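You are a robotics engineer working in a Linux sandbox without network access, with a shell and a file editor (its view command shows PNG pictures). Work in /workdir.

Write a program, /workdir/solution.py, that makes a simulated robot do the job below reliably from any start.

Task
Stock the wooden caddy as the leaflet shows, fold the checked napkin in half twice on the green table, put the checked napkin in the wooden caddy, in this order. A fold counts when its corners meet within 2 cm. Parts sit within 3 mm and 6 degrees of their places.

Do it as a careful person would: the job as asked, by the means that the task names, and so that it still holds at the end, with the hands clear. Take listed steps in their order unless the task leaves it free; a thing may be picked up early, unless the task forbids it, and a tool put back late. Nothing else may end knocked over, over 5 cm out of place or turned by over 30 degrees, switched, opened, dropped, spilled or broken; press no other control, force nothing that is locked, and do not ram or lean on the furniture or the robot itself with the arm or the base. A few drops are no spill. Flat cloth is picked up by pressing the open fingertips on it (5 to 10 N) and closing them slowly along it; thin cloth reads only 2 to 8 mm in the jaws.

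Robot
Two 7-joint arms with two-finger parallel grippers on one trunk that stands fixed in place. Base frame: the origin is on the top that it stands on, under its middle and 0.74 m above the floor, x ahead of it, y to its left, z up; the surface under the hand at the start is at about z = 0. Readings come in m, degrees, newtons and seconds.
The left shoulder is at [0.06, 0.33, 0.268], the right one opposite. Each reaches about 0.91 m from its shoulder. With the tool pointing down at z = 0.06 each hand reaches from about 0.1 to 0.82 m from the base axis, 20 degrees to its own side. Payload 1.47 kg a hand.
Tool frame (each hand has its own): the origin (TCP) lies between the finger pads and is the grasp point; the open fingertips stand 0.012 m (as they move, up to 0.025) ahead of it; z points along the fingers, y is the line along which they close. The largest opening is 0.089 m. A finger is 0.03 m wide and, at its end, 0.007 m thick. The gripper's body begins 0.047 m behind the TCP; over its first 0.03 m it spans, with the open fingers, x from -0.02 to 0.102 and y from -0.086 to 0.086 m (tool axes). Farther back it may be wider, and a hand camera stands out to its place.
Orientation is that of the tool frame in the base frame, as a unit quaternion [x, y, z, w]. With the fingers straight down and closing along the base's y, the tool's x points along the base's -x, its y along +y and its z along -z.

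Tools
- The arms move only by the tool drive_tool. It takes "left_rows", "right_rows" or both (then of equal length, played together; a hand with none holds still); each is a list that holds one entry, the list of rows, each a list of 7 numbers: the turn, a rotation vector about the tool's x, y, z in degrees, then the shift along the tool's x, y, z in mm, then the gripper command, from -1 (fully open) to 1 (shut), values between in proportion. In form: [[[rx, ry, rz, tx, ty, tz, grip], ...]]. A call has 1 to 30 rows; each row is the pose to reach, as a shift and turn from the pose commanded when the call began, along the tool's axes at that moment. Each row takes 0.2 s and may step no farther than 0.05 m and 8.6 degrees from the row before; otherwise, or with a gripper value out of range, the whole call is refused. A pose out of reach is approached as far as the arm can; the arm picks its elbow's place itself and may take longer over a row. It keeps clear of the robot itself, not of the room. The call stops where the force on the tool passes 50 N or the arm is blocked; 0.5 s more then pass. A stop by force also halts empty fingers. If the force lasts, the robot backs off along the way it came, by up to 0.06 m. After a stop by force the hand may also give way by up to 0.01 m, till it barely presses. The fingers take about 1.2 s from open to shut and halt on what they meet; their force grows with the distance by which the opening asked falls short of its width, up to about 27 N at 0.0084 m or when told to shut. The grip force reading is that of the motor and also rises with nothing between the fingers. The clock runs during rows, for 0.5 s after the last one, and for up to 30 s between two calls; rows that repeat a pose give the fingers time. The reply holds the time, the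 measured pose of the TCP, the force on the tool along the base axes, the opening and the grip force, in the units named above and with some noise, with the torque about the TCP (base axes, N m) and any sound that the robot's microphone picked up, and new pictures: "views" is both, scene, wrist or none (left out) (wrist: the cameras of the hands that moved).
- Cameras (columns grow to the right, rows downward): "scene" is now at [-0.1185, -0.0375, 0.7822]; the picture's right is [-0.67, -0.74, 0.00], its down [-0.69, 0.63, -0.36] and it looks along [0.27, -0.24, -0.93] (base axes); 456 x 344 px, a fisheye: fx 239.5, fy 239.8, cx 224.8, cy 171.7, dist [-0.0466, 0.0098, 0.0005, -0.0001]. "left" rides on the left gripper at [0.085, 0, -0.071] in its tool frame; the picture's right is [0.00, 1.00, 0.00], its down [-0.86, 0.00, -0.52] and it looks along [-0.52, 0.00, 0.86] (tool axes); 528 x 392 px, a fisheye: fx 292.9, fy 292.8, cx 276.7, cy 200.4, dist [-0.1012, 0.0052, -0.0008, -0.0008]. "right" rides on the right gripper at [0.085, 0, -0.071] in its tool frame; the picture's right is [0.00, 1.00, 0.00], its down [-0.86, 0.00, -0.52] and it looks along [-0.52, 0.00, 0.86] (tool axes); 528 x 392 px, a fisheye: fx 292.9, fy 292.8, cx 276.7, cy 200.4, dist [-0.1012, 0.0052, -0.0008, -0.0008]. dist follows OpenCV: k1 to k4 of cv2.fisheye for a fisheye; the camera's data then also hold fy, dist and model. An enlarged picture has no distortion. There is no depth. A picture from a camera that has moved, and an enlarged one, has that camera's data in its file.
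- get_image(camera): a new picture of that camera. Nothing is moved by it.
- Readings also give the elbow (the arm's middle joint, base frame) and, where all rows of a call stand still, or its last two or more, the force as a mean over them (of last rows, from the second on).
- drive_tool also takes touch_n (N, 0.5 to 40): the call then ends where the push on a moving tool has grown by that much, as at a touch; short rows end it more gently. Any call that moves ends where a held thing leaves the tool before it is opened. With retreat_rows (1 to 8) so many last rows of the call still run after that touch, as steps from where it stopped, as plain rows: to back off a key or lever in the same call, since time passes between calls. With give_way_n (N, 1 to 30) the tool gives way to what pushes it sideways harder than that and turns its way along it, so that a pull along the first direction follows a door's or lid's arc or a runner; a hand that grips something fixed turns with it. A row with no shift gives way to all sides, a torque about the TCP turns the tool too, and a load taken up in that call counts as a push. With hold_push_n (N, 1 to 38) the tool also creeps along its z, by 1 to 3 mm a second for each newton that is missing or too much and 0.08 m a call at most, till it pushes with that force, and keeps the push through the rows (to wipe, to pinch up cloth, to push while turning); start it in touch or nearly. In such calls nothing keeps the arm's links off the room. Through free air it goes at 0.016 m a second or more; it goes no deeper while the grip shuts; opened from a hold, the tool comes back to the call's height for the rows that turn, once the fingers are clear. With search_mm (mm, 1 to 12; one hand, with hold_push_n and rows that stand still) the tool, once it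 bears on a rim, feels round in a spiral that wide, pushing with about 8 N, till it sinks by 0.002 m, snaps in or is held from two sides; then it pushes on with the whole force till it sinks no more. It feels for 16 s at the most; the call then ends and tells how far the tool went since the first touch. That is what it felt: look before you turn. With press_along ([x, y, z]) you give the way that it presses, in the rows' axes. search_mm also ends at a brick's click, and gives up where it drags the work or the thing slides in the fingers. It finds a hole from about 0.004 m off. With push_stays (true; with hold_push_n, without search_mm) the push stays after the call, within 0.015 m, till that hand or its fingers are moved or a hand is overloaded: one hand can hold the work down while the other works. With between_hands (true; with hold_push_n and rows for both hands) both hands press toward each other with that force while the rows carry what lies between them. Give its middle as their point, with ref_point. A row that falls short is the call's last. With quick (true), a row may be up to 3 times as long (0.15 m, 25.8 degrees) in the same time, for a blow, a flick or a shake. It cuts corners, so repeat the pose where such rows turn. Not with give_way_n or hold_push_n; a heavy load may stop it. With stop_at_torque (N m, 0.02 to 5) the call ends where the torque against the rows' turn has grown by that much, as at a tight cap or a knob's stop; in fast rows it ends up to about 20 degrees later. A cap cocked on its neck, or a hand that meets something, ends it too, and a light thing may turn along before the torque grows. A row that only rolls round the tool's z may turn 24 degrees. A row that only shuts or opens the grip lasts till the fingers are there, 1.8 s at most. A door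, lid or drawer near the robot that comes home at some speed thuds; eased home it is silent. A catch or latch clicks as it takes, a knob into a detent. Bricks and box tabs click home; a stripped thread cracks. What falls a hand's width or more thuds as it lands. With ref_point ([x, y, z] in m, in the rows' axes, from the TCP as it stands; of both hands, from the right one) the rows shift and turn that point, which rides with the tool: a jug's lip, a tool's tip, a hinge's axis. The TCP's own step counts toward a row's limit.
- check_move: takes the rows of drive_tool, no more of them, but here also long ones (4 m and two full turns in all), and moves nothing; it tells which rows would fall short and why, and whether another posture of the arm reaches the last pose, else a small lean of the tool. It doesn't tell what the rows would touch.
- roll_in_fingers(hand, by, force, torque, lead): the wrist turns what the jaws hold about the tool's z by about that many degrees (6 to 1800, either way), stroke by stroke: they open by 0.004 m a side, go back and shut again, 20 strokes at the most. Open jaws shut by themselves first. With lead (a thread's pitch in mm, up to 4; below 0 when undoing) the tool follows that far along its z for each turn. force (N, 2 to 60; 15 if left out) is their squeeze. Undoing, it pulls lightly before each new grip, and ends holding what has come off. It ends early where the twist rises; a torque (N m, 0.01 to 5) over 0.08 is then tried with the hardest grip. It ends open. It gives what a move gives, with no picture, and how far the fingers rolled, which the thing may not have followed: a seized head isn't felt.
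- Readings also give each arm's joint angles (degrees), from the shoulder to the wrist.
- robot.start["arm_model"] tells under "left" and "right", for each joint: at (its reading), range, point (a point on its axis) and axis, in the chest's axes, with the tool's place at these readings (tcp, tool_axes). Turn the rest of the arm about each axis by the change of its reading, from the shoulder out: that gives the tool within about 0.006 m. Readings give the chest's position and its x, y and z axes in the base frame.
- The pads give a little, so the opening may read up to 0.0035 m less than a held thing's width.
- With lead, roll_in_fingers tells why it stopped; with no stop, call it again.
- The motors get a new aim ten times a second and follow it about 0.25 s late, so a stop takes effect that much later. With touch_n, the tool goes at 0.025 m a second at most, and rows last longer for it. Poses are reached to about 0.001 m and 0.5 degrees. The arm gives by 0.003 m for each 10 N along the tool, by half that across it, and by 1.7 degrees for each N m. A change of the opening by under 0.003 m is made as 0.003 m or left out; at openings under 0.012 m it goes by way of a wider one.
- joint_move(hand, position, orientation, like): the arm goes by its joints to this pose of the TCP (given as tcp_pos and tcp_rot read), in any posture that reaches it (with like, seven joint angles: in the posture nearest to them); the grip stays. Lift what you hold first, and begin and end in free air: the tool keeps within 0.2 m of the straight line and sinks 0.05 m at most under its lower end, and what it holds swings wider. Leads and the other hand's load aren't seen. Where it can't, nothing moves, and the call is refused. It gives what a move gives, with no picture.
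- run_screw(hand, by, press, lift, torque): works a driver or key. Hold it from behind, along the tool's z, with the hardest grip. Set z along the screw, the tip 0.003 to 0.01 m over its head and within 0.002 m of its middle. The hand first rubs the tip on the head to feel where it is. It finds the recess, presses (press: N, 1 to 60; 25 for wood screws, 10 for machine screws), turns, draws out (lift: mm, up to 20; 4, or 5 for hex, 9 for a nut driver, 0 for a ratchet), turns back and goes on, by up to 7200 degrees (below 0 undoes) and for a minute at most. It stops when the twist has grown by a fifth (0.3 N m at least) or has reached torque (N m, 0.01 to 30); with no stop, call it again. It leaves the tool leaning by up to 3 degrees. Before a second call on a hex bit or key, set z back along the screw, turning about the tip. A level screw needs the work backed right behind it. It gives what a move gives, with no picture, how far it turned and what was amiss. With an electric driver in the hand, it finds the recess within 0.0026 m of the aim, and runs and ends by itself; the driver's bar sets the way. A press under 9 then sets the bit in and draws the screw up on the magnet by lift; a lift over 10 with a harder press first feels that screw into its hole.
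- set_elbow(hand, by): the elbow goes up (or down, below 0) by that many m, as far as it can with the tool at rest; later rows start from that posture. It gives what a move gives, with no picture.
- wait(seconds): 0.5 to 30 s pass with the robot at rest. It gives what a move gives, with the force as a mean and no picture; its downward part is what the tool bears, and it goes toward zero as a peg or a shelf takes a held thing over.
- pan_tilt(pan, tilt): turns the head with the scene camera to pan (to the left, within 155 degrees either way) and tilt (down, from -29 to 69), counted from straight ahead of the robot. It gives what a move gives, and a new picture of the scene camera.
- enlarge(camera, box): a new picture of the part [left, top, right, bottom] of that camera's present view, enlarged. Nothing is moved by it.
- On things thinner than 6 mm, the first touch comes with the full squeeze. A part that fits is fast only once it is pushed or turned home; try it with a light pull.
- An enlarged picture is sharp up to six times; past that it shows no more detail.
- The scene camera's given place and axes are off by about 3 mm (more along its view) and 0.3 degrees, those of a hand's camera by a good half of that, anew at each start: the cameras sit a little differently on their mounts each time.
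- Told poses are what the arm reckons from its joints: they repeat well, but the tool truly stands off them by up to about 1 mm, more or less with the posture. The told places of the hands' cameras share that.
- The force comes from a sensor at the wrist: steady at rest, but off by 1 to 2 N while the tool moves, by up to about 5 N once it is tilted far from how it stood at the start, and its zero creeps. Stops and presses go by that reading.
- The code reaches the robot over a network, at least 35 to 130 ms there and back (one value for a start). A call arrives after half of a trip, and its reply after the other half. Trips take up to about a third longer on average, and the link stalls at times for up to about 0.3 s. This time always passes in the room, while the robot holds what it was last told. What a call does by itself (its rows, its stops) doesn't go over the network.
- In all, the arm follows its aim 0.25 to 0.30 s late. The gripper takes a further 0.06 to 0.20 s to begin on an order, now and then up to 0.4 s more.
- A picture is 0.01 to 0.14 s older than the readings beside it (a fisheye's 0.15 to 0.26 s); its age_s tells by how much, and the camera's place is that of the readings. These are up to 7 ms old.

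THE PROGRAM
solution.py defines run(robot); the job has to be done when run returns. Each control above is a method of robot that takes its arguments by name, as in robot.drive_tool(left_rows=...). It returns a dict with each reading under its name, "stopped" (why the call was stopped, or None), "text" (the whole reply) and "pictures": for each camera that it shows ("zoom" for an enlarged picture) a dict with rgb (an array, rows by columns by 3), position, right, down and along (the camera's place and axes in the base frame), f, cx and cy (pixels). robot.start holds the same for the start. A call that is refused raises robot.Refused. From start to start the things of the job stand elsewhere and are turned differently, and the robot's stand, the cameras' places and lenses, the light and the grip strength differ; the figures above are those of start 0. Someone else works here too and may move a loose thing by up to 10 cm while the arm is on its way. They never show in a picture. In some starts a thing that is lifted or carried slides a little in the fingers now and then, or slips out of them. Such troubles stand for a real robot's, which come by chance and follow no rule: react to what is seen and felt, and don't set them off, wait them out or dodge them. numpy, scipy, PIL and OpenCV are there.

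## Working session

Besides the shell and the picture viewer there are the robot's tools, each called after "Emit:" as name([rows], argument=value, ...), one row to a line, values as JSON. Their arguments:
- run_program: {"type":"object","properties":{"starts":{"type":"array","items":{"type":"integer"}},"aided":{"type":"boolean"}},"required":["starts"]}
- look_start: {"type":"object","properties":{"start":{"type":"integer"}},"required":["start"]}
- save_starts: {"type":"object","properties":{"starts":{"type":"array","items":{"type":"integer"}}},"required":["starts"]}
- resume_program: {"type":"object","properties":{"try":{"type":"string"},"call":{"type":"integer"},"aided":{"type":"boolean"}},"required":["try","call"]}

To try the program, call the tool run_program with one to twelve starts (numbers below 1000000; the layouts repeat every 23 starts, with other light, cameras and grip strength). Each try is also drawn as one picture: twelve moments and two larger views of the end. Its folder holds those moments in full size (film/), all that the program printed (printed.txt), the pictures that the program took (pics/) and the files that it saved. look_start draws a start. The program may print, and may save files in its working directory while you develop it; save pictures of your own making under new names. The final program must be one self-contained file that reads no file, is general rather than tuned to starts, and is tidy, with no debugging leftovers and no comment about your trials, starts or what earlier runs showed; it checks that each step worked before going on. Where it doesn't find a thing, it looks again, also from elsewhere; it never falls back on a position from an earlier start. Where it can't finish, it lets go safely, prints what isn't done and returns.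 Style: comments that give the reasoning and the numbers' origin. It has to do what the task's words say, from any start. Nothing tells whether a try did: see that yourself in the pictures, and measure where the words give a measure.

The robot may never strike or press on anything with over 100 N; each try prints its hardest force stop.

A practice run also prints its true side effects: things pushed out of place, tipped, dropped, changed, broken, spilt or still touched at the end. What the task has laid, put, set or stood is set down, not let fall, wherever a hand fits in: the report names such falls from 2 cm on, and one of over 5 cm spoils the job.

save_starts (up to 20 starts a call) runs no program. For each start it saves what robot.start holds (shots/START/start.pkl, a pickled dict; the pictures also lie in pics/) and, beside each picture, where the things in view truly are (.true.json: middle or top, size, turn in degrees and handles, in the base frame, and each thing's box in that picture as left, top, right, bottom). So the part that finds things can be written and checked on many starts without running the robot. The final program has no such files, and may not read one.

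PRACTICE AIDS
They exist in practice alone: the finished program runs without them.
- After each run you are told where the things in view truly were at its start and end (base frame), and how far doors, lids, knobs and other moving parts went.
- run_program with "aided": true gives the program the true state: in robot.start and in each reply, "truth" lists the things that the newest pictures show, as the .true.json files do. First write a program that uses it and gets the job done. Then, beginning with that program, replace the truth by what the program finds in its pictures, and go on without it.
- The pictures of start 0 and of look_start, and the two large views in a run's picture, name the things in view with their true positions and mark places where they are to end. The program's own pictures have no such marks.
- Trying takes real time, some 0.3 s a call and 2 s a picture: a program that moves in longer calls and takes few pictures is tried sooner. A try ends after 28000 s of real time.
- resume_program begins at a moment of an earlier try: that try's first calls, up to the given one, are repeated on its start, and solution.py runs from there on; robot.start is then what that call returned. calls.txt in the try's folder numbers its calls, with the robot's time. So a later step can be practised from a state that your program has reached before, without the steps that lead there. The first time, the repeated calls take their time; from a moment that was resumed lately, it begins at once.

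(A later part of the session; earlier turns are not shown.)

```bash
cd /workdir && cat src/60_cloth.py src/70_hands.py
```

```text
# ---------------------------------------------------------------------------
# The napkin in pictures
# ---------------------------------------------------------------------------
NAPKIN, CHECK = 0.33, 0.0165           # its side and that of one check, measured on it
STRIPES, PLAIN = [(0, 0), (0, 1), (1, 0), (1, 1)], [(2, 2)]


def shades(view):
    """The picture as 0 for the ground and 2, 3, 4 for white, pink and red checks.

    Redness tells them apart in any shade; wood is as red as pink but yellower."""
    redness, blueness = view.tone[..., 0], view.tone[..., 1]
    cloth = np.clip((blueness + 0.12 * redness + 0.09) / 0.04, 0, 1)
    return (np.interp(redness, [0.06, 0.21, 0.4, 0.72], [0, 2, 3, 4]) * cloth).astype(np.float32)


def largest_outline(grid, mask):
    """Outline of the mask's largest patch, as points; none if it is empty."""
    outlines = cv2.findContours(mask.astype(np.uint8), cv2.RETR_EXTERNAL, cv2.CHAIN_APPROX_NONE)[0]
    return grid.point(max(outlines, key=cv2.contourArea)[:, 0]) if outlines else np.zeros((0, 3))


def napkin_outline(view, grid):
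    """The napkin's outline, or None. Even in a heap it is over 0.1 m across, and part of it is red."""
    shade = np.nan_to_num(view.sample(grid.points, shades(view)))
    near_red = cv2.dilate((shade > 3.5).astype(np.uint8), np.ones((int(4 * CHECK / grid.cell),) * 2))
    mask = cv2.medianBlur((shade > 1).astype(np.uint8), 5) & near_red
    outline = largest_outline(grid, mask)
    return outline if len(outline) and cv2.contourArea(outline[:, :2].astype(np.float32)) > 0.01 else None


class Patch:
    """The smallest rectangle round an outline; its `size` counts along `roughly` first, then across."""

    def __init__(self, outline, roughly):
        points = outline[:, :2].astype(np.float32)
        self.along = way(heading(roughly) + (cv2.minAreaRect(points)[2] - heading(roughly) + 45) % 90 - 45)
        axes = np.array([self.along, left_of(self.along)])
        low, high = (outline @ axes.T).min(0), (outline @ axes.T).max(0)
        self.outline, self.middle, self.size = outline, (low + high) / 2 @ axes, high - low
        self.filled = cv2.contourArea(points) / self.size.prod()

    def reach(self, point, toward, band=0.02):
        """How far the outline lies from a point in that direction, as the mean over a band."""
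        offsets = self.outline - point
        far = offsets[np.abs(offsets @ left_of(toward)) < band] @ toward
        return np.median(far[far > far.mean()]) if len(far) > 10 else np.nan


def table_edge(view, napkin):
    """A point on the table's edge beyond the napkin, and the way out there."""
    grid = Grid(at(napkin), 0.5, 0.004)
    tones = view.sample(grid.points)
    green = (np.abs(np.nan_to_num(tones[..., :2], nan=1)).max(-1) < 0.07).astype(np.uint8)
    outline = largest_outline(grid, cv2.medianBlur(green, 7))
    best, edge = 40, None                                   # at least 40 cells of straight edge
    for out in map(way, heading(napkin) + np.arange(-80, 80, 0.5)):
        far = outline @ out
        points = outline[far > far.max() - 0.008]
        # The picture's own border is no edge: there has to be floor in sight beyond it.
        points = points[view.sample(points + 0.04 * out)[:, 2] > -1.5]
        if len(points) > best:
            best, edge = len(points), points
    if edge is None:
        return None
    out = left_of(np.linalg.svd(edge - edge.mean(0), full_matrices=False)[2][0])
    return edge.mean(0), out * np.sign(out @ edge.mean(0))


class Corner:
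    """A corner of the napkin: the cloth lies between the hems `first` and `second`, which is to its left.

    stripes tells for each hem whether a red stripe runs along it. With an even number of
    checks a side, opposite hems differ in that."""

    def __init__(self, point, first, stripes, misfit):
        self.point, self.first, self.second = point, first, left_of(first)
        self.stripes, self.misfit = stripes, misfit

    def inside(self, by):
        return self.point + by * (self.first + self.second)


def search_corners(view, around, reach, turns, checks, cell, stripes=STRIPES, rim=0.009):
    """Lays the pattern of a flat corner, so many checks long and with a rim of ground, on the picture.

    Returns the places where it fits best, the best first. With stripes=PLAIN only the outline counts."""
    ceiling = 2 if stripes == PLAIN else 4
    shade = np.minimum(shades(view), ceiling)
    margin = int(rim / cell)
    ticks = cell * np.arange(-margin, int(checks * CHECK / cell))
    x, y = np.meshgrid(ticks, ticks)
    patterns = [cv2.blur(np.where((x < 0) | (y < 0), 0, 2 + (y // CHECK + first) % 2 + (x // CHECK + second) % 2)
                         .clip(0, ceiling).astype(np.float32), (3, 3)) for first, second in stripes]
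    found = []
    for first in map(way, turns):
        grid = Grid(around + ticks.mean() * (first + left_of(first)), reach + np.ptp(ticks) / 2 + cell, cell, first)
        image = np.nan_to_num(view.sample(grid.points, shade), nan=2)
        for kind, pattern in zip(stripes, patterns):
            misfit = cv2.matchTemplate(image, pattern, cv2.TM_SQDIFF) / pattern.size
            lowest = (misfit == cv2.erode(misfit, np.ones((15, 15)))) & (misfit <= max(0.5, misfit.min()))
            found += [Corner(grid.point([column + margin - 0.5, row + margin - 0.5]), first, kind, misfit[row, column])
                      for row, column in np.argwhere(lowest)]
    corners = []
    for corner in sorted(found, key=lambda each: each.misfit):
        if all(apart(corner.point, other.point) > 0.03 for other in corners):
            corners.append(corner)
    return corners


def measure_corner(view, point, first, reach, checks=3, turn=24, **options):
    """The corner near that point and direction: first roughly, then finely."""
    rough = search_corners(view, point, reach, heading(first) + np.arange(-turn, turn + 1, 4), checks, 0.0015, **options)[0]
    options["stripes"] = [rough.stripes]
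    return search_corners(view, rough.point, 0.003, heading(rough.first) + np.arange(-3, 4), checks, 0.0006, **options)[0]


def hem_near(view, spot, out):
    """Where the cloth ends, going out through the spot; None if that isn't within 25 mm."""
    steps = np.arange(-0.025, 0.025, 0.0005)
    strip = spot + steps[:, None, None] * out + span(left_of(out), 0.006, 5)
    cloth = np.flatnonzero((view.sample(strip, shades(view)) > 1).mean(1) > 0.5)
    return spot + steps[cloth[-1]] * out if len(cloth) and cloth[-1] < len(steps) - 6 else None


def nearest_line(view, spot, along, reach=2 * CHECK):
    """The border between two stripes that is nearest to the spot, going `along`."""
    steps = np.arange(-reach, reach, 0.0005)
    shade = view.sample(spot + steps[:, None, None] * along + span(left_of(along), CHECK / 2, 7), shades(view))
    wave = np.nan_to_num(shade - np.nanmean(shade)).sum(1) @ np.exp(1j * np.pi * steps / CHECK)
    return spot + ((np.angle(wave) / np.pi) % 1 - 0.5) * CHECK * along


class ClothHands:
    """The ways in which the hands take hold of cloth, carry it and let it go."""

    BITE = 0.04            # cloth gathered in a pinch; much less springs out from between the pads
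    PLEAT_LOSS = 0.008     # of the bite, what doesn't come to lie beyond the fingertips when it is let out
    NARROW = 0.013         # the fingers make smaller openings only by way of wider ones
    ONE_LAYER = 0.0028     # a pleat of one layer reads 1.6 to 2.5 mm in the jaws, an empty grip 0

    def __init__(self, place):
        self.place, self.rig = place, place.rig
        self.grips = {}                                     # hand: (fingertips from the carried point, orientation)

    def tips(self, routes, **options):
        """Takes the fingertips through lists of (point, orientation)."""
        stopped = self.rig.move({hand: [by_tip(*pose) for pose in route] for hand, route in routes.items()}, **options)
        if stopped:
            raise Trouble(stopped)

    def look_at(self, hand, spot, facing, height=0.07):
        """A view from nearly straight above the spot, with the fingers out of the way."""
        self.tips({hand: [(at(spot, height) + 0.01 * facing, down(facing))]}, rest=2, opening=0.08)
        return self.place.look(hand)

    def holds(self, hand):
        return 0.0009 < self.rig.width(hand) < 0.02

    def pinch(self, hand, spot, facing, wide, out=None, rise=0.0, push=10):
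        """Presses the open fingertips down about a spot, gathers all the layers and lifts them just off the table.

        With `out`, the finger on that side does all the sweeping, and the other one stands `rise` higher.
        If either bears no load, a layer slips under it; so the hand leans till the push acts midway."""
        rig, sweeps = self.rig, out is not None
        out = out if sweeps else left_of(facing)

        def rot(opening):
            return lean(down(facing), out, min(12, np.degrees(rise / ((opening if sweeps else wide) + 0.009))))

        self.tips({hand: [(at(spot, z), rot(wide)) for z in (0.06, 0.025, 0.009)]}, opening=wide, rest=2)
        free_force, free_torque = rig.force(hand), rig.torque(hand)
        rig.stay(hand, 8, hold_push_n=push)
        log = []
        for _ in range(5):
            force, torque = rig.force(hand) - free_force, rig.torque(hand) - free_torque
            outward = -(torque @ left_of(out) + TIP * force @ out) / max(force[2], 4)
            log.append(outward)
            if abs(outward) < 0.2 * wide:
                break
            rise -= 0.03 * outward                          # 1 mm of rise shifts the push by about 30 mm
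            rig.play({hand: [(*by_tip(rig.tip(hand), rot(wide)), wide)] * 4}, hold_push_n=push)
        tip, give = rig.tip(hand), rig.rot(hand) * rot(wide).inv()
        rows = [(*by_tip(tip - sweeps * (wide - opening) / 2 * out, give * rot(opening)), opening)
                for opening in np.linspace(wide, self.NARROW, int(wide / 0.0045))[1:]]
        rig.play({hand: rows + [(*rows[-1][:2], 0)] * 2}, hold_push_n=push)
        self.tips({hand: [(at(rig.tip(hand), 0.01), down(facing))]})
        note('pinch', hand, rig.width(hand), log, rise)

    def pinch_hem(self, hand, hem, facing, out, bite=BITE, rise=0.0013):
        """The outer finger starts on the bare table and sweeps the cloth against the inner one."""
        wide = bite + 0.006
        self.pinch(hand, hem + (wide / 2 - bite) * out, facing, wide, out, rise, 8)

    def rub(self, hand, spot, facing, push, by=None):
        """Presses the fingertips on the cloth and, if told to, drags its top layer by that much."""
        rig = self.rig
        self.tips({hand: [(at(spot, z), down(facing)) for z in (0.05, 0.02, 0.008)]}, opening=self.NARROW)
        rig.stay(hand, 7, hold_push_n=push)
        if by is not None:
            rig.shift([hand], by, step=0.008, hold_push_n=push)
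        rig.shift([hand], 0.05 * UP)

    def carry(self, route, turn=Rot.identity(), step=0.025, **options):
        """Takes the grips, as one body, through a list of points; a list of turns goes with it row by row."""
        turns = [turn] * len(route) if isinstance(turn, Rot) else turn
        self.tips({hand: [(point + each.apply(offset), each * rot) for point, each in zip(route, turns)]
                   for hand, (offset, rot) in self.grips.items()}, step=step, **options)
        if not all(map(self.holds, self.grips)):
            raise Trouble("the napkin has slipped out of the fingers")

    def let_out(self, hands, lead, bite=BITE):
        """Opens with the inner fingers standing still, which lets the pleats out the way they came."""
        rig, wide = self.rig, bite + 0.01
        rig.play({hand: [(rig.pos(hand) + opening / 2 * lead, rig.rot(hand), opening)
                         for opening in [*np.linspace(self.NARROW, wide, 5), wide, wide]] for hand in hands})
        self.grips = {hand: grip for hand, grip in self.grips.items() if hand not in hands}
        self.rig.shift(hands, 0.06 * UP)
```

```bash
cd /workdir && cat src/80_fold.py
```

```text
class Folder(ClothHands):
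    """Spreads the napkin, folds it twice and lays it in the caddy's tray.

    It works in a lane beside the caddy that runs `out` to the table's edge; `side` is to the left of that."""

    LET_OUT = ClothHands.BITE - ClothHands.PLEAT_LOSS
    DROP = NAPKIN - LET_OUT                 # how far the napkin hangs from the fingertips
    INSET = 0.012                           # of a pinch from the corner: nearly half a finger's width

    def __init__(self, place):
        super().__init__(place)
        self.near, self.far = HANDS[::-1] if place.caddy.middle[1] < 0 else HANDS       # to the caddy
        outline, whole = self.find_napkin()
        edge, self.out = table_edge(whole, outline.mean(0))
        self.side = left_of(self.out)
        self.lead = SIDE[self.near] * self.side                                         # toward the caddy
        # The lane's middle at the edge; the fingers need 37 mm between the napkin and the tray's floor.
        self.brink = (edge @ self.out) * self.out + (
            place.caddy.tray @ self.lead - TRAY_SIZE[0] / 2 - 0.037 - NAPKIN / 2) * self.lead

    def find_napkin(self):
        """The napkin's outline, and the head's view that shows it."""
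        self.place.park()
        for pose in self.place.HEAD_POSES:
            view = self.place.look_with_head(*pose)
            outline = napkin_outline(view, Grid([0.35, 0, 0.005], (0.55, 0.8), 0.003))
            if outline is not None:
                return outline, view
        raise Trouble("I can't find the napkin")

    def survey(self, around, z=0.004):
        """The rectangle round the folded napkin, from the near hand right above it."""
        for _ in range(4):
            view = self.look_at(self.near, around, -self.out, 0.17)
            outline = napkin_outline(view, Grid(at(around, z), 0.3, 0.001))
            if outline is None:
                around = self.find_napkin()[0].mean(0)
                continue
            patch = Patch(outline, self.lead)
            if apart(patch.middle, around) < 0.025:         # else the picture may cut it off
                note('patch', patch)
                return patch
            around = patch.middle
        raise Trouble("I can't see the whole napkin from above")

    def find_corners(self):
        """The flat corners that the head sees, the plainest first."""
        outline, whole = self.find_napkin()
        pixels = whole.pixels(outline)
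        box = np.clip([pixels.min(0) - 20, pixels.max(0) + 20], 0, whole.tone.shape[1::-1]).astype(int)
        view = View(self.rig.call("enlarge", camera="scene", box=box.ravel().tolist())["pictures"]["zoom"])
        return search_corners(view, at(outline.min(0) + outline.max(0), 0.004) / 2, 0.7 * np.ptp(outline, axis=0).max(),
                              range(0, 360, 6), 2, 0.002)

    @staticmethod
    def hems(hand, corner):
        """Directions from a corner that the hand is to take: along the hem to be held, and along the side."""
        return (corner.first, corner.second)[::SIDE[hand]]

    def facing(self, hand, corner):
        """Along the held hem, from the right hand to the left."""
        return -SIDE[hand] * self.hems(hand, corner)[0]

    def choose_pair(self, corners):
        """Two corners {hand: corner} at the ends of one hem, which the stripes tell, with room for both hands."""
        def suits(hand, corner):
            return abs(self.rig.wrist_angle(hand, corner.point, self.facing(hand, corner))) < 165

        pairs = [(left.misfit + right.misfit, left, right) for left in corners for right in corners
                 if left.stripes == (right.stripes[1], 1 - right.stripes[0]) and left.point[1] - right.point[1] > 0.18
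                 and suits("left", left) and suits("right", right)]
        return dict(zip(HANDS, min(pairs, key=lambda pair: pair[0])[1:])) if pairs else None

    def approach(self, hand, corner):
        """Comes from in front with the elbow turned outward: folded up tight, it would stick out behind."""
        ahead = unit(at(corner.point - SHOULDER[hand] + [0.2, 0, 0]))
        self.rig.swing(hand, at(corner.point + 0.1 * ahead, 0.17), self.facing(hand, corner), 30 * (hand == self.near))

    def draw_out(self, hand, corner):
        """Drags the corner away from the rest, by a bite's length."""
        by = -self.BITE * self.hems(hand, corner)[1]
        self.rub(hand, corner.inside(CHECK), self.facing(hand, corner), 3, by)
        corner.point = corner.point + by

    def flatten(self, hand, corner):
        """Measures the corner from close by, and draws it out till its pattern shows no pleat within the bite."""
        for drags in range(3):
            view = self.look_at(hand, corner.inside(CHECK), self.facing(hand, corner))
            corner = measure_corner(view, corner.point, corner.first, 0.02, 2, stripes=[corner.stripes])
            wider = measure_corner(view, corner.point, corner.first, 0.003, 4, 4, stripes=[corner.stripes])
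            note('corner', hand, corner.point, corner.misfit, wider.point, wider.misfit)
            if corner.misfit > 0.5:
                raise Trouble("the napkin's corner isn't where I saw it")
            if wider.misfit < T('flat', 0.40):
                return wider
            if drags < 2:
                self.draw_out(hand, corner)
        return corner

    def take_corner(self, hand, corner):
        for _ in range(3):
            along, inward = self.hems(hand, corner)
            self.pinch_hem(hand, corner.point + self.INSET * along, self.facing(hand, corner), -inward)
            if self.holds(hand) and self.rig.width(hand) < self.ONE_LAYER:
                self.rig.shift([hand], 0.012 * UP)
                return
            doubled = self.holds(hand)
            self.let_out([hand], -inward)
            if doubled:
                self.draw_out(hand, corner)
            corner = self.flatten(hand, corner)
        raise Trouble("I can't pinch a single corner of the napkin")

    def stretch(self):
        """Draws the held hem taut, to about 1 N; returns the distance between the hands."""
        rig = self.rig

        def pull():
            return (rig.force("right") - rig.force("left")) @ self.side / 2

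        slack = pull()
        while pull() - slack < 0.75 and apart(rig.pos("left"), rig.pos("right")) < NAPKIN + 0.01:
            rig.move({hand: [(rig.pos(hand) + 0.004 * SIDE[hand] * self.side, rig.rot(hand))] for hand in HANDS})
        return apart(rig.pos("left"), rig.pos("right")) - 0.002 * (pull() - slack)    # the arms give 2 mm a newton

    def hang_up(self, hands, width):
        """Lifts the held corners and brings them over the lane, that far apart."""
        rig, routes = self.rig, {}
        self.grips = {hand: (SIDE[hand] * width / 2 * self.side, down(self.side)) for hand in hands}
        for hand in hands:
            tip, turn = rig.tip(hand), heading(rig.facing(hand))
            goal = self.brink - 0.075 * self.out + self.grips[hand][0]
            routes[hand] = [(at(tip + part * (goal - tip), z),
                             down(way(turn + min(1, 1.6 * part) * wrap(heading(self.side) - turn))))
                            for part, z in ((0.15, 0.12), (0.35, 0.25), (1, 0.36))]
        self.tips(routes, step=0.03)

    def sweep(self, way_points, **options):
        """Carries along the lane through (distance beyond the edge, height)."""
        self.carry([at(self.brink + far * self.out, z) for far, z in way_points], **options)

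    def take_hem(self):
        """Ends with the napkin hanging from a taut hem; returns the held corners' stripes."""
        corners = self.choose_pair(self.find_corners())
        if not corners:
            raise Trouble("I can't see two corners of one hem")
        for hand in (self.near, self.far):
            self.approach(hand, corners[hand])
            corners[hand] = self.flatten(hand, corners[hand])
        for hand in (self.far, self.near):
            self.take_corner(hand, corners[hand])
        self.hang_up(HANDS, 0.26)
        width = self.stretch()
        note('width', width)
        self.grips = {hand: (SIDE[hand] * width / 2 * self.side, down(self.side)) for hand in HANDS}
        if abs(width - (NAPKIN - self.INSET)) > 0.015:
            raise Trouble("the hands don't hold the two ends of one hem")
        return {hand: corners[hand].stripes for hand in HANDS}

    def fold_once(self):
        """Lays the napkin's lower half on the table and brings the held hem over onto the free one."""
        stripes, drop = self.take_hem(), self.DROP
        # Hung beyond the table's edge and drawn in over it, the cloth is brushed free of folds.
        self.sweep([(0.025, drop + 0.045), (0.025, drop - 0.065), (-0.045, drop - 0.08), (-0.175, 0.145), (-0.285, 0.10),
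                    (-0.27, 0.25), (-0.28, drop + 0.02)])
        # It trails till the spine lies 4 cm inside the edge; then the hands come back to look at the free hem.
        self.sweep([(-0.25, drop - 0.005), (-0.15, drop - 0.04), (-0.04, 0.17), (0.065, 0.10), (-0.02, 0.125)], rest=2)
        free = {}
        for hand in HANDS:
            due = at(self.brink - 0.19 * self.out + SIDE[hand] * NAPKIN / 2 * self.side, 0.002)
            first = -self.side if hand == "left" else self.out
            free[hand] = measure_corner(self.place.look(hand), due, first, 0.03)
            note('free', hand, free[hand].point, free[hand].misfit, free[hand].stripes, mm(free[hand].point - due))
            if free[hand].misfit > 0.7 or abs((free[hand].point - due) @ self.out) > 0.018:
                raise Trouble("the napkin doesn't hang flat from the fingers")
        stage('laid')
        hem = free["left"].point - free["right"].point
        turn = Rot.from_euler("z", heading(hem) - heading(self.side), degrees=True)
        middle, out = free["right"].point + hem / 2, turn.apply(self.out)
        self.carry([at(middle + (self.LET_OUT + short) * out, z)
                    for short, z in ((0.07, 0.09), (0.025, 0.045), (0.003, 0.02), (0, 0.01))], turn, 0.02)
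        self.let_out(HANDS, -out)
        stage('fold1')
        for hand in HANDS:
            self.rub(hand, free[hand].inside(0.02), self.side, 10)          # takes the pinch's pleat out
        for hand in HANDS:
            self.match_corner(hand, free[hand], stripes[hand], self.side)
        stage('pressed1')
        return middle + NAPKIN / 4 * out

    def match_corner(self, hand, lower, stripes, facing):
        """Drags the top layer's corner, which its pattern shows, onto the lower one."""
        for _ in range(3):
            view = self.look_at(hand, lower.inside(CHECK), facing)
            top = measure_corner(view, at(lower.point, 0.003), lower.first, 0.015, 4, 8, stripes=[stripes], rim=0)
            gap = at(lower.point - top.point)
            note('top', hand, top.point, top.misfit, gap)
            if np.linalg.norm(gap) < T('gap', 0.012):
                return
            self.rub(hand, top.inside(0.02), facing, 3, gap)

    def middle_line(self, hand, spot, lead, out):
        """The stripes' border nearest to the spot, seen from close by."""
        return at(nearest_line(self.look_at(hand, spot, -out), at(spot, 0.004), lead))

    def halves(self, ridge, lead, out):
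        """From the ridge to the ends of the strip: [open side, spine] by [ahead, behind]."""
        outline = napkin_outline(self.place.look(self.near), Grid(at(ridge, 0.003), 0.22, 0.001))
        if outline is None:
            raise Trouble("the napkin is gone from under the hands")
        far = [[abs((outline[np.argmax(outline @ (end * lead + 0.6 * edge * out))] - ridge) @ lead) for end in (1, -1)]
               for edge in (-1, 1)]
        note('halves', far)
        return np.array(far)

    def fold_again(self, around):
        """Lifts the strip by its middle, so that its halves hang side by side, and lays them down together."""
        rig, near, far = self.rig, self.near, self.far
        self.tips({far: [(at(rig.tip(far), 0.14), rig.rot(far)),
                         (at(around + 0.26 * self.out - 0.06 * self.lead, 0.17), down(-self.lead))],
                   near: [(at(rig.tip(near), 0.14), rig.rot(near)), (at(around, 0.17), down(-self.out))]})
        rig.swing(far, at(around + 0.24 * self.out, 0.2), -self.out)
        strip = self.survey(around)
        if np.any(np.abs(strip.size - [NAPKIN, NAPKIN / 2]) > [0.02, 0.025]) or strip.filled < 0.85:
            raise Trouble("the first fold isn't even")
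        lead = strip.along
        out = left_of(lead) * np.sign(left_of(lead) @ self.out)
        hems = strip.middle - strip.reach(strip.middle, -out) * out
        spot = self.middle_line(near, hems + 0.016 * out, lead, out)
        note('mid', 0, spot - 0.016 * out)
        # Narrower than 7 cm, a pinch on top of the cloth gathers only the upper layer.
        self.pinch(near, spot, -out, 0.07, push=12)
        # Each hand in turn leans away, to make room for the near one's camera.
        spot = at(rig.tip(near))
        self.tips({near: [(at(spot, 0.016), lean(down(-out), -out, 24))]}, rest=2)
        self.halves(spot, lead, out); stage('clasped')
        spine = spot + 0.126 * out
        self.look_at(far, spine + 0.03 * out, -out)
        self.pinch(far, spine, -out, 0.07, rise=T('rise2', 0.0), push=12)
        self.place.look(far)
        spine = at(rig.tip(far))
        ridge = (spot + spine) / 2
        self.halves(ridge, lead, out); stage('clasped')
        self.grips = {far: (spine - ridge + 0.006 * UP, lean(down(-out), out, 22)), near: (spot - ridge, down(-out))}
        self.carry([at(ridge, 0.05)], rest=2)
        self.place.look(near); stage('lifted')
        # Free of the table at 0.17 m, it is set down trailing and drawn flat; the hands tip forward with the crease.
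        path = [(0, 0.17, 0), (-0.14, 0.17, 0)], [(-0.13, 0.135, 0), (-0.06, 0.11, 0), (0.02, 0.05, 12), (0.06, 0.012, 25)]
        for part in path:
            self.carry([at(ridge + ahead * lead, z) for ahead, z, _ in part],
                       [lean(Rot.identity(), lead, tip) for _, _, tip in part], 0.02, rest=2)
        self.let_out(HANDS, lead)
        stage('fold2')
        self.tips({far: [(at(rig.tip(far) + 0.15 * out, 0.17), down(-out))]})
        return ridge + 0.01 * lead

    def stow(self, around):
        """Takes the packet by the middle of its crease, which encloses all its layers, and trails it into the tray."""
        caddy, hand, bite = self.place.caddy, self.near, T('bite', 0.06)
        packet = self.survey(around, 0.006)
        lead = packet.along
        facing = left_of(lead) * -np.sign(left_of(lead) @ self.out)
        crease = packet.middle + packet.reach(packet.middle, lead) * lead
        self.pinch_hem(hand, crease, facing, lead, bite, 0.0025)
        self.place.look(hand); stage('pinched')
        self.grips = {hand: (np.zeros(3), down(facing))}
        self.carry([at(self.rig.tip(hand) + 0.01 * lead, 0.05)])
        # The pleat, let out, brings the packet's middle onto the tray's.
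        into = caddy.along * np.sign(caddy.along @ lead)
        end = caddy.tray + (NAPKIN / 4 - bite + self.PLEAT_LOSS) * into
        turn = Rot.from_euler("z", heading(into) - heading(lead), degrees=True)
        self.carry([at(end - short * into, z) for short, z in ((0.235, 0.075), (0.145, 0.075), (0.06, 0.05), (0, 0.02))],
                   turn, 0.02, rest=2)
        self.place.look(hand); stage('in')
        self.let_out([hand], into, bite)
        self.survey(caddy.tray, 0.012)
        stage('tray')
```

```bash
cd /workdir && cat dev/aid.py dev/log.py dev/e4.py dev/res.py mk.sh; cat dev/old_70_fold.txt | head -300
```

```text
def ab(a,b,z=0.0): return np.array([(b-a)*0.70711,(a+b)*0.70711,z])
def toab(p): p=np.array(p); return np.stack([(p[...,1]-p[...,0])*0.70711,(p[...,0]+p[...,1])*0.70711],-1)
UA=ab(1,0); UB=ab(0,1)
NAMES=['white shaker','black shaker','red sauce bottle','green sauce bottle','orange sauce bottle','ranch bottle','lime juice bottle']
def things(r):
    t=r.get('truth'); t=t.get('things',[]) if isinstance(t,dict) else t or []
    return {x['name']:x for x in t if 'centre' in x or 'own_corners' in x}
def mm(p): p=np.array(p); return np.round(1000*np.r_[toab(p),p[2:]],1).tolist()
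NOTES=[]
def note(tag,*v): NOTES.append((tag,v))
TUNE={}
def T(k,d): return TUNE.get(k,d)
def stage(tag): pass
import pickle,traceback
import time; T0=time.time(); ELB=[]; LOG=[]; TR={}; RIG=[]; OUT=[]; TEXT=[]
_call=Rig.call
def call(s,tool,**kw):
    RIG[:]=[s]
    r=_call(s,tool,**kw); TR.update(things(r))
    TEXT.append((tool,{k:v for k,v in kw.items() if 'rows' not in k},[len(v[0]) for k,v in kw.items() if k.endswith('_rows')],r['text'],{h:(mm(s.pos(h)),s.read[h+'_joint angles'],s.width(h)) for h in HANDS}))
    for c,p in (r.get('pictures') or {}).items(): LOG.append((c,p,things(r),{h:(s.pos(h),s.rot(h).as_quat()) for h in HANDS}))
    if 'leant' in r['text']: say(f'LEANT@{len(TEXT)}')
    if 'short by' in r['text']: say(f'short@{len(TEXT)}')
    if tool=='drive_tool' and min(np.linalg.norm(s.force(h)) for h in HANDS)>4.5: say(f'TOUCH@{len(TEXT)}')
    ELB.append((toab(r.get('right_elbow',[0,0,0]))[1],len(TEXT)))
    if 'search_mm' in kw: say('search')
    elif r.get('stopped') and 'touch_n' not in kw: say('STOP',r['stopped'][:70])
    return r
Rig.call=call
def say(*a): OUT.append(' '.join(map(str,a)))
def own(): return np.array(TR['checked napkin']['own_corners'])
def i3(v): return ','.join('%.0f'%x for x in v)
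def err(p):
    if 'checked napkin' not in TR: return i3(mm(p)[:2])
    return p
def near(p):
    C=own(); k=np.argmin(np.linalg.norm(C-p,axis=1)); return f'{k}:{i3(mm(p-C[k])[:2])}'
def note(tag,*v):
    NOTES.append((tag,[vars(x) if hasattr(x,'__dict__') else x for x in v],len(LOG)))
    aided='checked napkin' in TR
    if tag=='pinch': say(f'{v[0][0]}w{v[1]*1000:.1f}[{i3(np.array(v[2])*1000)}:{v[3]*1000:.1f}]')
    elif tag=='width': say(f'D{v[0]*1000:.0f}')
    elif tag=='corner': say(f'c{v[0][0]}({v[2]:.2f} {v[4]:.2f})')
    elif tag=='end': say(f'e{v[0][0]}({v[2]:.2f} {i3(v[3][:2])})')
    elif tag=='free': say(f'f({near(v[1]) if aided else ""} {v[2]:.2f} {i3(v[4][:2])})')
    elif tag=='top': say(f't({i3(mm(v[1]-own()[3 if v[0]=="left" else 2])[:2]) if aided else ""} {v[2]:.2f} g{i3(mm(v[3])[:2])})')
    elif tag=='halves': say('H',i3(np.ravel(v[0])*1000))
    elif tag=='patch': say(f'P({i3(v[0].size*1000)} {v[0].filled:.2f})')
    elif tag=='mid': say('mid',i3(mm(v[1]-own()[2:].mean(0))[:2]) if aided else '')
    elif tag in ('corners','stands'): pass
    else: say(tag,*v)
def stage(tag):
    if 'checked napkin' not in TR: return
    RIG[0].call('get_image',camera='scene'); C=own(); NOTES.append((tag,C,len(LOG)))
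    g=max(np.linalg.norm(C[i]-C[j]) for i in range(4) for j in range(i))
    if tag=='laid' and C[:,2].max()>0.05 and np.linalg.norm(C[0]-C[3])>0.1: return
    if tag in ('clasped','lifted'): say(tag[0].upper(),i3([1000*(C[k]-RIG[0].tip('right'))@UA for k in (3,0,2,1)]))
    elif g>0.1: say(f'\n {tag}@{len(TEXT)} {i3(mm(C[3]-C[0])[:2])} {i3(mm(C[2]-C[1])[:2])} |')
    else: say(f'\n {tag}@{len(TEXT)} '+' '.join(i3(mm(C[k]-C[1])[:2]) for k in (2,3,0))+f' M{1000*g:.0f} |')
def finish():
    print(*OUT,'elb%.0f@%d'%(1000*min(ELB)[0],min(ELB)[1]),'real',round(time.time()-T0)); pickle.dump((LOG,NOTES),open('log.pkl','wb')); pickle.dump(TEXT,open('text.pkl','wb'))
def resumed(robot):
    w=Workplace(robot); w.rig.call('wait',seconds=0.5); w.rig.call('get_image',camera='scene'); LOG.clear()
    for h in HANDS: w.rig.opening[h]=0 if w.rig.width(h)<0.011 else w.rig.width(h)
    w.caddy=Caddy(ab(-0.5196,0.038),UA)
    return w,Folder(w)
def jaws(rig,hs=HANDS,r=75):
    for h in hs: rig.call('enlarge',camera=h,box=[277-r,235-r,277+r,235+r])
def run(robot):
    try:
        w=Workplace(robot); w.unfold_arms(); w.find_caddy(); s=Stocker(w); s.calibrate()
        f=Folder(w); f.stow(f.fold_again(f.fold_once()))
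    except Trouble as e: say('TROUBLE',e)
    except Exception: say(traceback.format_exc()[-600:])
    finish()
def st(rig,tag,h='right'):
    rig.call('get_image',camera='scene'); C=own(); t=rig.tip(h); say(f'\n {tag}',i3([1000*(C[k]-t)@UA for k in (3,0,2,1)]),'b',i3([1000*(C[k]-t)@UB for k in (3,0,2,1)]))
def folder(robot):
    w=Workplace(robot); w.rig.call('wait',seconds=0.5); w.rig.call('get_image',camera='scene'); LOG.clear()
    for h in HANDS: w.rig.opening[h]=0 if w.rig.width(h)<0.011 else w.rig.width(h)
    w.caddy=Caddy(ab(-0.5196,0.038),UA); return w,Folder(w)

#!/bin/bash
cd /workdir; cat src/*.py dev/aid.py dev/log.py dev/$1.py > solution.py; python3 -c "import solution"


class ClothHands:
    """The ways in which the hands take hold of cloth, carry it and let it go.

    While both hold it, they face along `side`, the way from the right hand to the left."""

    BITE = 0.04            # cloth gathered in a pinch; much less springs out from between the pads
    LET_OUT = 0.033        # how far beyond the fingertips the hem lies once that pleat is let out
    INSET = 0.012          # of a pinch from the corner: nearly half a finger's width
    AWAY = {"left": 22, "right": 0}
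    NARROW = 0.013         # the fingers make smaller openings only by way of wider ones

    def __init__(self, place):
        self.place, self.rig = place, place.rig

    def tips(self, routes, **options):
        return self.rig.move({hand: [by_tip(*pose) for pose in route] for hand, route in routes.items()}, **options)

    def look_at(self, hand, spot, facing):
        """A view from nearly straight above the spot."""
        self.tips({hand: [(at(spot, 0.07) + 0.01 * facing, down(facing))]}, rest=2)
        return self.place.look(hand)

    def pinch(self, hand, hem, out, facing, bite=BITE):
        """Gathers all the layers at a hem, and lifts them just off the table.

        The outer finger starts on the bare table and sweeps the cloth against the inner one,
        which stands higher by the cloth's thickness. If either bears no load, a layer
        slips under it; so the hand leans till the push acts midway between them."""
        rig, wide, rise = self.rig, bite + 0.006, T("rise", 0.002)

        def rot(opening):
            return lean(down(facing), out, min(12, np.degrees(rise / (opening + 0.009))))

        spot = hem + (wide / 2 - bite) * out
        self.tips({hand: [(at(spot, z), rot(wide)) for z in (0.06, 0.02, 0.009)]}, opening=wide, rest=2)
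        free_force, free_torque = rig.force(hand), rig.torque(hand)
        rig.stay(hand, 7, hold_push_n=8)
        log = []
        for _ in range(6):
            force, torque = rig.force(hand) - free_force, rig.torque(hand) - free_torque
            outward = -(torque @ left_of(out) + TIP * force @ out) / max(force[2], 4)
            log.append(outward)
            if abs(outward) < 0.006:
                break
            rise -= 0.04 * outward                          # 1 mm of rise shifts the push by about 25 mm
            rig.play({hand: [(*by_tip(rig.tip(hand), rot(wide)), wide)] * 4}, hold_push_n=8)
        tip, give = rig.tip(hand), rig.rot(hand) * rot(wide).inv()
        rows = [(*by_tip(tip - (wide - opening) / 2 * out, give * rot(opening)), opening)
                for opening in np.linspace(wide, self.NARROW, 10)[1:]]
        rig.play({hand: rows + [(*rows[-1][:2], 0)] * 2}, hold_push_n=8)
        self.tips({hand: [(at(rig.tip(hand), 0.01), down(facing))]})
        note('pinch', hand, rig.width(hand), log, rise)

    def rub(self, hand, spot, facing, push, by=None):
        """Presses the fingertips on the cloth and, if told to, drags its top layer by that much."""
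        rig = self.rig
        self.tips({hand: [(at(spot, z), down(facing)) for z in (0.05, 0.02, 0.008)]}, opening=self.NARROW)
        rig.stay(hand, 7, hold_push_n=push)
        if by is not None:
            rig.shift([hand], by, step=0.008, hold_push_n=push)
        rig.shift([hand], 0.05 * UP)

    def carry(self, route, **options):
        """Takes the held hem through (middle, height, side). Close together, the hands lean apart."""
        close = self.width < 0.2
        self.tips({hand: [(at(middle + SIDE[hand] * self.width / 2 * side, z + 0.015 * close * np.radians(self.AWAY[hand])),
                           lean(down(-side if close else side), SIDE[hand] * side, close * self.AWAY[hand]))
                          for middle, z, side in route] for hand in HANDS}, **{"step": 0.025, **options})

    def let_out(self, lead, hands=HANDS):
        """Opens with the inner fingers standing still, which lets the pleats out the way they came."""
        rig = self.rig
        rig.play({hand: [(rig.pos(hand) + opening / 2 * lead, rig.rot(hand), opening)
                         for opening in [*np.linspace(self.NARROW, 0.05, 5), 0.05, 0.05]] for hand in hands})
        rig.shift(hands, 0.06 * UP)

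    def pinch_pair(self, ends, out, layers):
        """Both hands take a short side with those ends; that leaves their bodies little room.

        The left hand goes first, and then leans away from the right one's camera."""
        rig = self.rig
        side = unit(ends["left"] - ends["right"])
        rig.move({hand: [(at(rig.pos(hand), 0.17), rig.rot(hand))] for hand in HANDS}, opening=self.BITE + 0.006)
        for hand in HANDS:
            rig.swing(hand, at(ends[hand] + 0.06 * SIDE[hand] * side, 0.2), -side)
        for hand in HANDS:
            view = self.look_at(hand, ends[hand], -side)
            inward = -SIDE[hand] * side
            corner = measure_corner(view, at(ends[hand], 0.001 * layers), inward if left_of(inward) @ out < 0 else -out,
                                    0.025, 2, 12, stripes=PLAIN)
            note('end', hand, corner.point, corner.misfit, mm(corner.point - ends[hand]))
            self.pinch(hand, corner.point + self.INSET * inward, out, -side)
            if hand == "left":
                self.tips({hand: [(rig.tip(hand) + 0.006 * UP, lean(down(-side), side, self.AWAY[hand]))]})
        self.width = apart(rig.tip("left"), rig.tip("right"))
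        note('width', self.width)
        return at(rig.tip("left") + rig.tip("right")) / 2, unit(at(rig.tip("left") - rig.tip("right")))


class Folder(ClothHands):
    """Spreads the napkin, folds it twice and lays it in the caddy's tray."""

    DROP = NAPKIN - ClothHands.LET_OUT      # how far it hangs from the fingertips

    def find_napkin(self):
        """An enlarged view of the napkin from the head, its outline there, and the whole view."""
        place = self.place
        place.park()
        for pose in place.HEAD_POSES:
            whole = place.look_with_head(*pose)
            outline = napkin_outline(whole, Grid([0.35, 0, 0.005], (0.55, 0.8), 0.003))
            if outline is not None:
                pixels = whole.pixels(outline)
                box = np.clip([pixels.min(0) - 20, pixels.max(0) + 20], 0, whole.tone.shape[1::-1]).astype(int)
                view = View(self.rig.call("enlarge", camera="scene", box=box.ravel().tolist())["pictures"]["zoom"])
                return view, outline, whole
        raise Trouble("I can't find the napkin")

    def choose_corners(self, view, outline):
        """Two flat corners {hand: corner} at the ends of one hem, with the cloth beyond that hem."""
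        middle = (outline.min(0) + outline.max(0)) / 2
        corners = search_corners(view, at(middle, 0.002), np.ptp(outline, axis=0).max() * 0.7, range(0, 360, 6), 2, 0.002)
        note('corners', [(mm(c.point)[:2], round(heading(c.first)), c.stripes, round(float(c.misfit), 2)) for c in corners[:4]])
        pairs = [(left.misfit + right.misfit, left, right) for left in corners for right in corners
                 if left.stripes == (right.stripes[1], 1 - right.stripes[0])
                 and left.point[1] - right.point[1] > 0.15
                 and abs(self.rig.wrist_angle("left", left.point, -left.first)) < 165
                 and abs(self.rig.wrist_angle("right", right.point, right.second)) < 165]
        return dict(zip(HANDS, min(pairs, key=lambda pair: pair[0])[1:])) if pairs else None

    @staticmethod
    def hems(hand, corner):
        """Directions from a corner that the hand is to take: along the hem to be held, and along the side."""
        return (corner.first, corner.second)[::SIDE[hand]]

    def flatten(self, hand, corner):
        """Measures the corner from close by, and draws it out till no pleat lies within the bite."""
        for _ in range(3):
            along, side = self.hems(hand, corner)
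            facing = -SIDE[hand] * along
            view = self.look_at(hand, corner.point, facing)
            corner = measure_corner(view, corner.point, corner.first, 0.02, 2, stripes=[corner.stripes])
            wider = measure_corner(view, corner.point, corner.first, 0.003, 4, 4, stripes=[corner.stripes])
            note('corner', hand, corner.point, corner.misfit, wider.point, wider.misfit)
            if corner.misfit > 0.5:
                return None
            if wider.misfit < 0.45:
                return wider
            side = self.hems(hand, corner)[1]
            self.rub(hand, corner.inside(CHECK), facing, 3, -0.04 * side)
            corner.point = corner.point - 0.04 * side
        return corner

    def stretch(self, side):
        """Draws the held hem taut, to about 1 N; returns the distance between the hands."""
        rig = self.rig

        def pull():
            return (rig.force("right") - rig.force("left")) @ side / 2

        slack = pull()
        while pull() - slack < 0.75 and apart(rig.pos("left"), rig.pos("right")) < NAPKIN + 0.01:
            rig.move({hand: [(rig.pos(hand) + 0.004 * SIDE[hand] * side, rig.rot(hand))] for hand in HANDS})
        return apart(rig.pos("left"), rig.pos("right")) - 0.002 * (pull() - slack)    # the arms give 2 mm a newton

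    def sweep(self, base, way_points, **options):
        self.carry([(base + far * self.out, z, self.side) for far, z in way_points], **options)

    def comb(self, brink):
        """Hangs the cloth beyond the table's edge and draws it in over it, which brushes out folds."""
        self.sweep(brink, [(0.025, self.DROP + 0.045), (0.025, self.DROP - 0.065), (-0.045, self.DROP - 0.08),
                           (-0.175, 0.145), (max(-0.285, 0.09 - brink @ self.out), 0.10)])

    def fold_over(self, hem, lead, side, layers):
        """The cloth trails on the table to about `hem`: brings the held hem over onto that one, which lies toward `lead`."""
        self.carry([(hem - 0.17 * lead, 0.125, side)], rest=2)
        free = {}
        for hand in HANDS:
            inward = -SIDE[hand] * side
            guess = at(hem - (self.width / 2 + self.INSET) * inward, 0.001 + 0.001 * layers)
            free[hand] = measure_corner(self.place.look(hand), guess, inward if left_of(inward) @ lead < 0 else -lead, 0.03)
            note('free', hand, free[hand].point, free[hand].misfit, free[hand].stripes, mm(free[hand].point - guess))
        stage('laid')
        side = unit(free["left"].point - free["right"].point)
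        lead = unit(lead - (lead @ side) * side)
        hem = (free["left"].point + free["right"].point) / 2
        self.carry([(hem - (self.LET_OUT + short) * lead, z, side)
                    for short, z in ((0.07, 0.09), (0.025, 0.045), (0.003, 0.02), (0, 0.008 + 0.002 * layers))], step=0.02)
        self.let_out(lead)
        return free, side, lead

    def fold_once(self):
        rig, place = self.rig, self.place
        view, outline, whole = self.find_napkin()
        edge, self.out = table_edge(whole, outline.mean(0))
        self.side = side = left_of(self.out)
        self.brink = (edge @ self.out) * self.out
        corners = self.choose_corners(view, outline)
        for hand in HANDS[::-1]:
            rig.swing(hand, at(corners[hand].point + 0.1 * unit(at(corners[hand].point - SHOULDER[hand] + [0.2, 0, 0])), 0.17),
                      -SIDE[hand] * self.hems(hand, corners[hand])[0], 30 * (hand == "right"))
            corners[hand] = self.flatten(hand, corners[hand])
        for hand in HANDS:
            along, inward = self.hems(hand, corners[hand])
            self.pinch(hand, corners[hand].point + self.INSET * along, -inward, -SIDE[hand] * along)
            rig.shift([hand], 0.012 * UP)
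        # the place of the fold
        self.free_from = (place.caddy.tray @ side) + TRAY_SIZE[0] / 2 + 0.01 + 0.027
        brink = self.brink + (self.free_from + NAPKIN / 2) * side
        start = {hand: (rig.tip(hand), heading(rig.facing(hand))) for hand in HANDS}
        self.tips({hand: [(at(tip + part * (brink + 0.14 * SIDE[hand] * side - 0.075 * self.out - tip), z),
                           down(way(turn + min(1, 1.6 * part) * wrap(heading(side) - turn))))
                          for part, z in ((0.15, 0.12), (0.35, 0.25), (1, 0.36))]
                   for hand, (tip, turn) in start.items()}, step=0.03)
        self.width = self.stretch(side)
        note('width', self.width)
        self.comb(brink)
        self.sweep(brink, [(-0.27, 0.25), (-0.28, self.DROP + 0.02), (-0.25, self.DROP - 0.005), (-0.15, self.DROP - 0.04),
                           (-0.04, 0.17), (0.065, 0.10)])
        free, side, lead = self.fold_over(brink - 0.19 * self.out, -self.out, side, 1)
        stage('fold1')
        for hand in HANDS:
            self.rub(hand, free[hand].inside(0.02), side, 10)
        tops = {}
        for hand in HANDS:
            stripes = corners[hand].stripes
            tops[hand] = measure_corner(self.look_at(hand, free[hand].point, side), at(free[hand].point, 0.003), free[hand].first, 0.015, 4, 8, stripes=[stripes], rim=0)
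            note('top', hand, tops[hand].point, tops[hand].misfit)
        stage('pressed1')
        self.corner, self.lead = at(free["left"].point), lead

    def fold_twice(self):
        rig = self.rig
        ends = {"right": self.corner, "left": self.corner - 0.15 * self.lead}
        lead = left_of(self.lead) * np.sign(left_of(self.lead) @ self.side)
        middle, side = self.pinch_pair(ends, lead, 2)
        self.carry([(middle - far * lead, z, side) for far, z in ((0.015, 0.05), (0.05, 0.09))], rest=2)
        self.place.look("right"); self.place.look("left"); stage('lifted')
        self.carry([(middle - far * lead, z, side) for far, z in
                    ((0.06, 0.22), (0.03, self.DROP + 0.02), (0, self.DROP + 0.02), (0.03, self.DROP - 0.005), (0.13, self.DROP - 0.04),
                     (0.22, 0.17), (0.305, 0.10))])
        free, side, lead = self.fold_over(middle - 0.05 * lead, lead, side, 2)
        stage('fold2')
        self.tips({"left": [(at(rig.tip("left") + 0.12 * side, 0.15), down(-side))]})
        self.look_at("right", free["right"].point, -side)
        self.rub("right", free["right"].inside(0.02), -side, 10)
        self.look_at("right", free["right"].point, -side)
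        stage('pressed2')
        self.corner, self.lead, self.across = at(free["right"].point), lead, side

    def stow(self):
        rig, caddy = self.rig, self.place.caddy
        lead = -self.lead
        ends = {"right": self.corner + 0.155 * lead, "left": self.corner + 0.155 * lead + 0.15 * self.across}
        middle, side = self.pinch_pair(ends, lead, 4)
        wall = at(caddy.tray) + TRAY_SIZE[0] / 2 * caddy.along + 0.015 * caddy.front
        lead, front = -caddy.along, caddy.front
        self.carry([(middle + 0.01 * lead, 0.05, side)] + [(wall + far * lead, z, front) for far, z in ((-0.08, 0.075), (0.02, 0.075), (0.09, 0.05), (0.145, 0.025))], step=0.02)
        self.let_out(lead)
        self.place.park()
        self.look_at("right", caddy.tray, -front)
        stage('tray')
```

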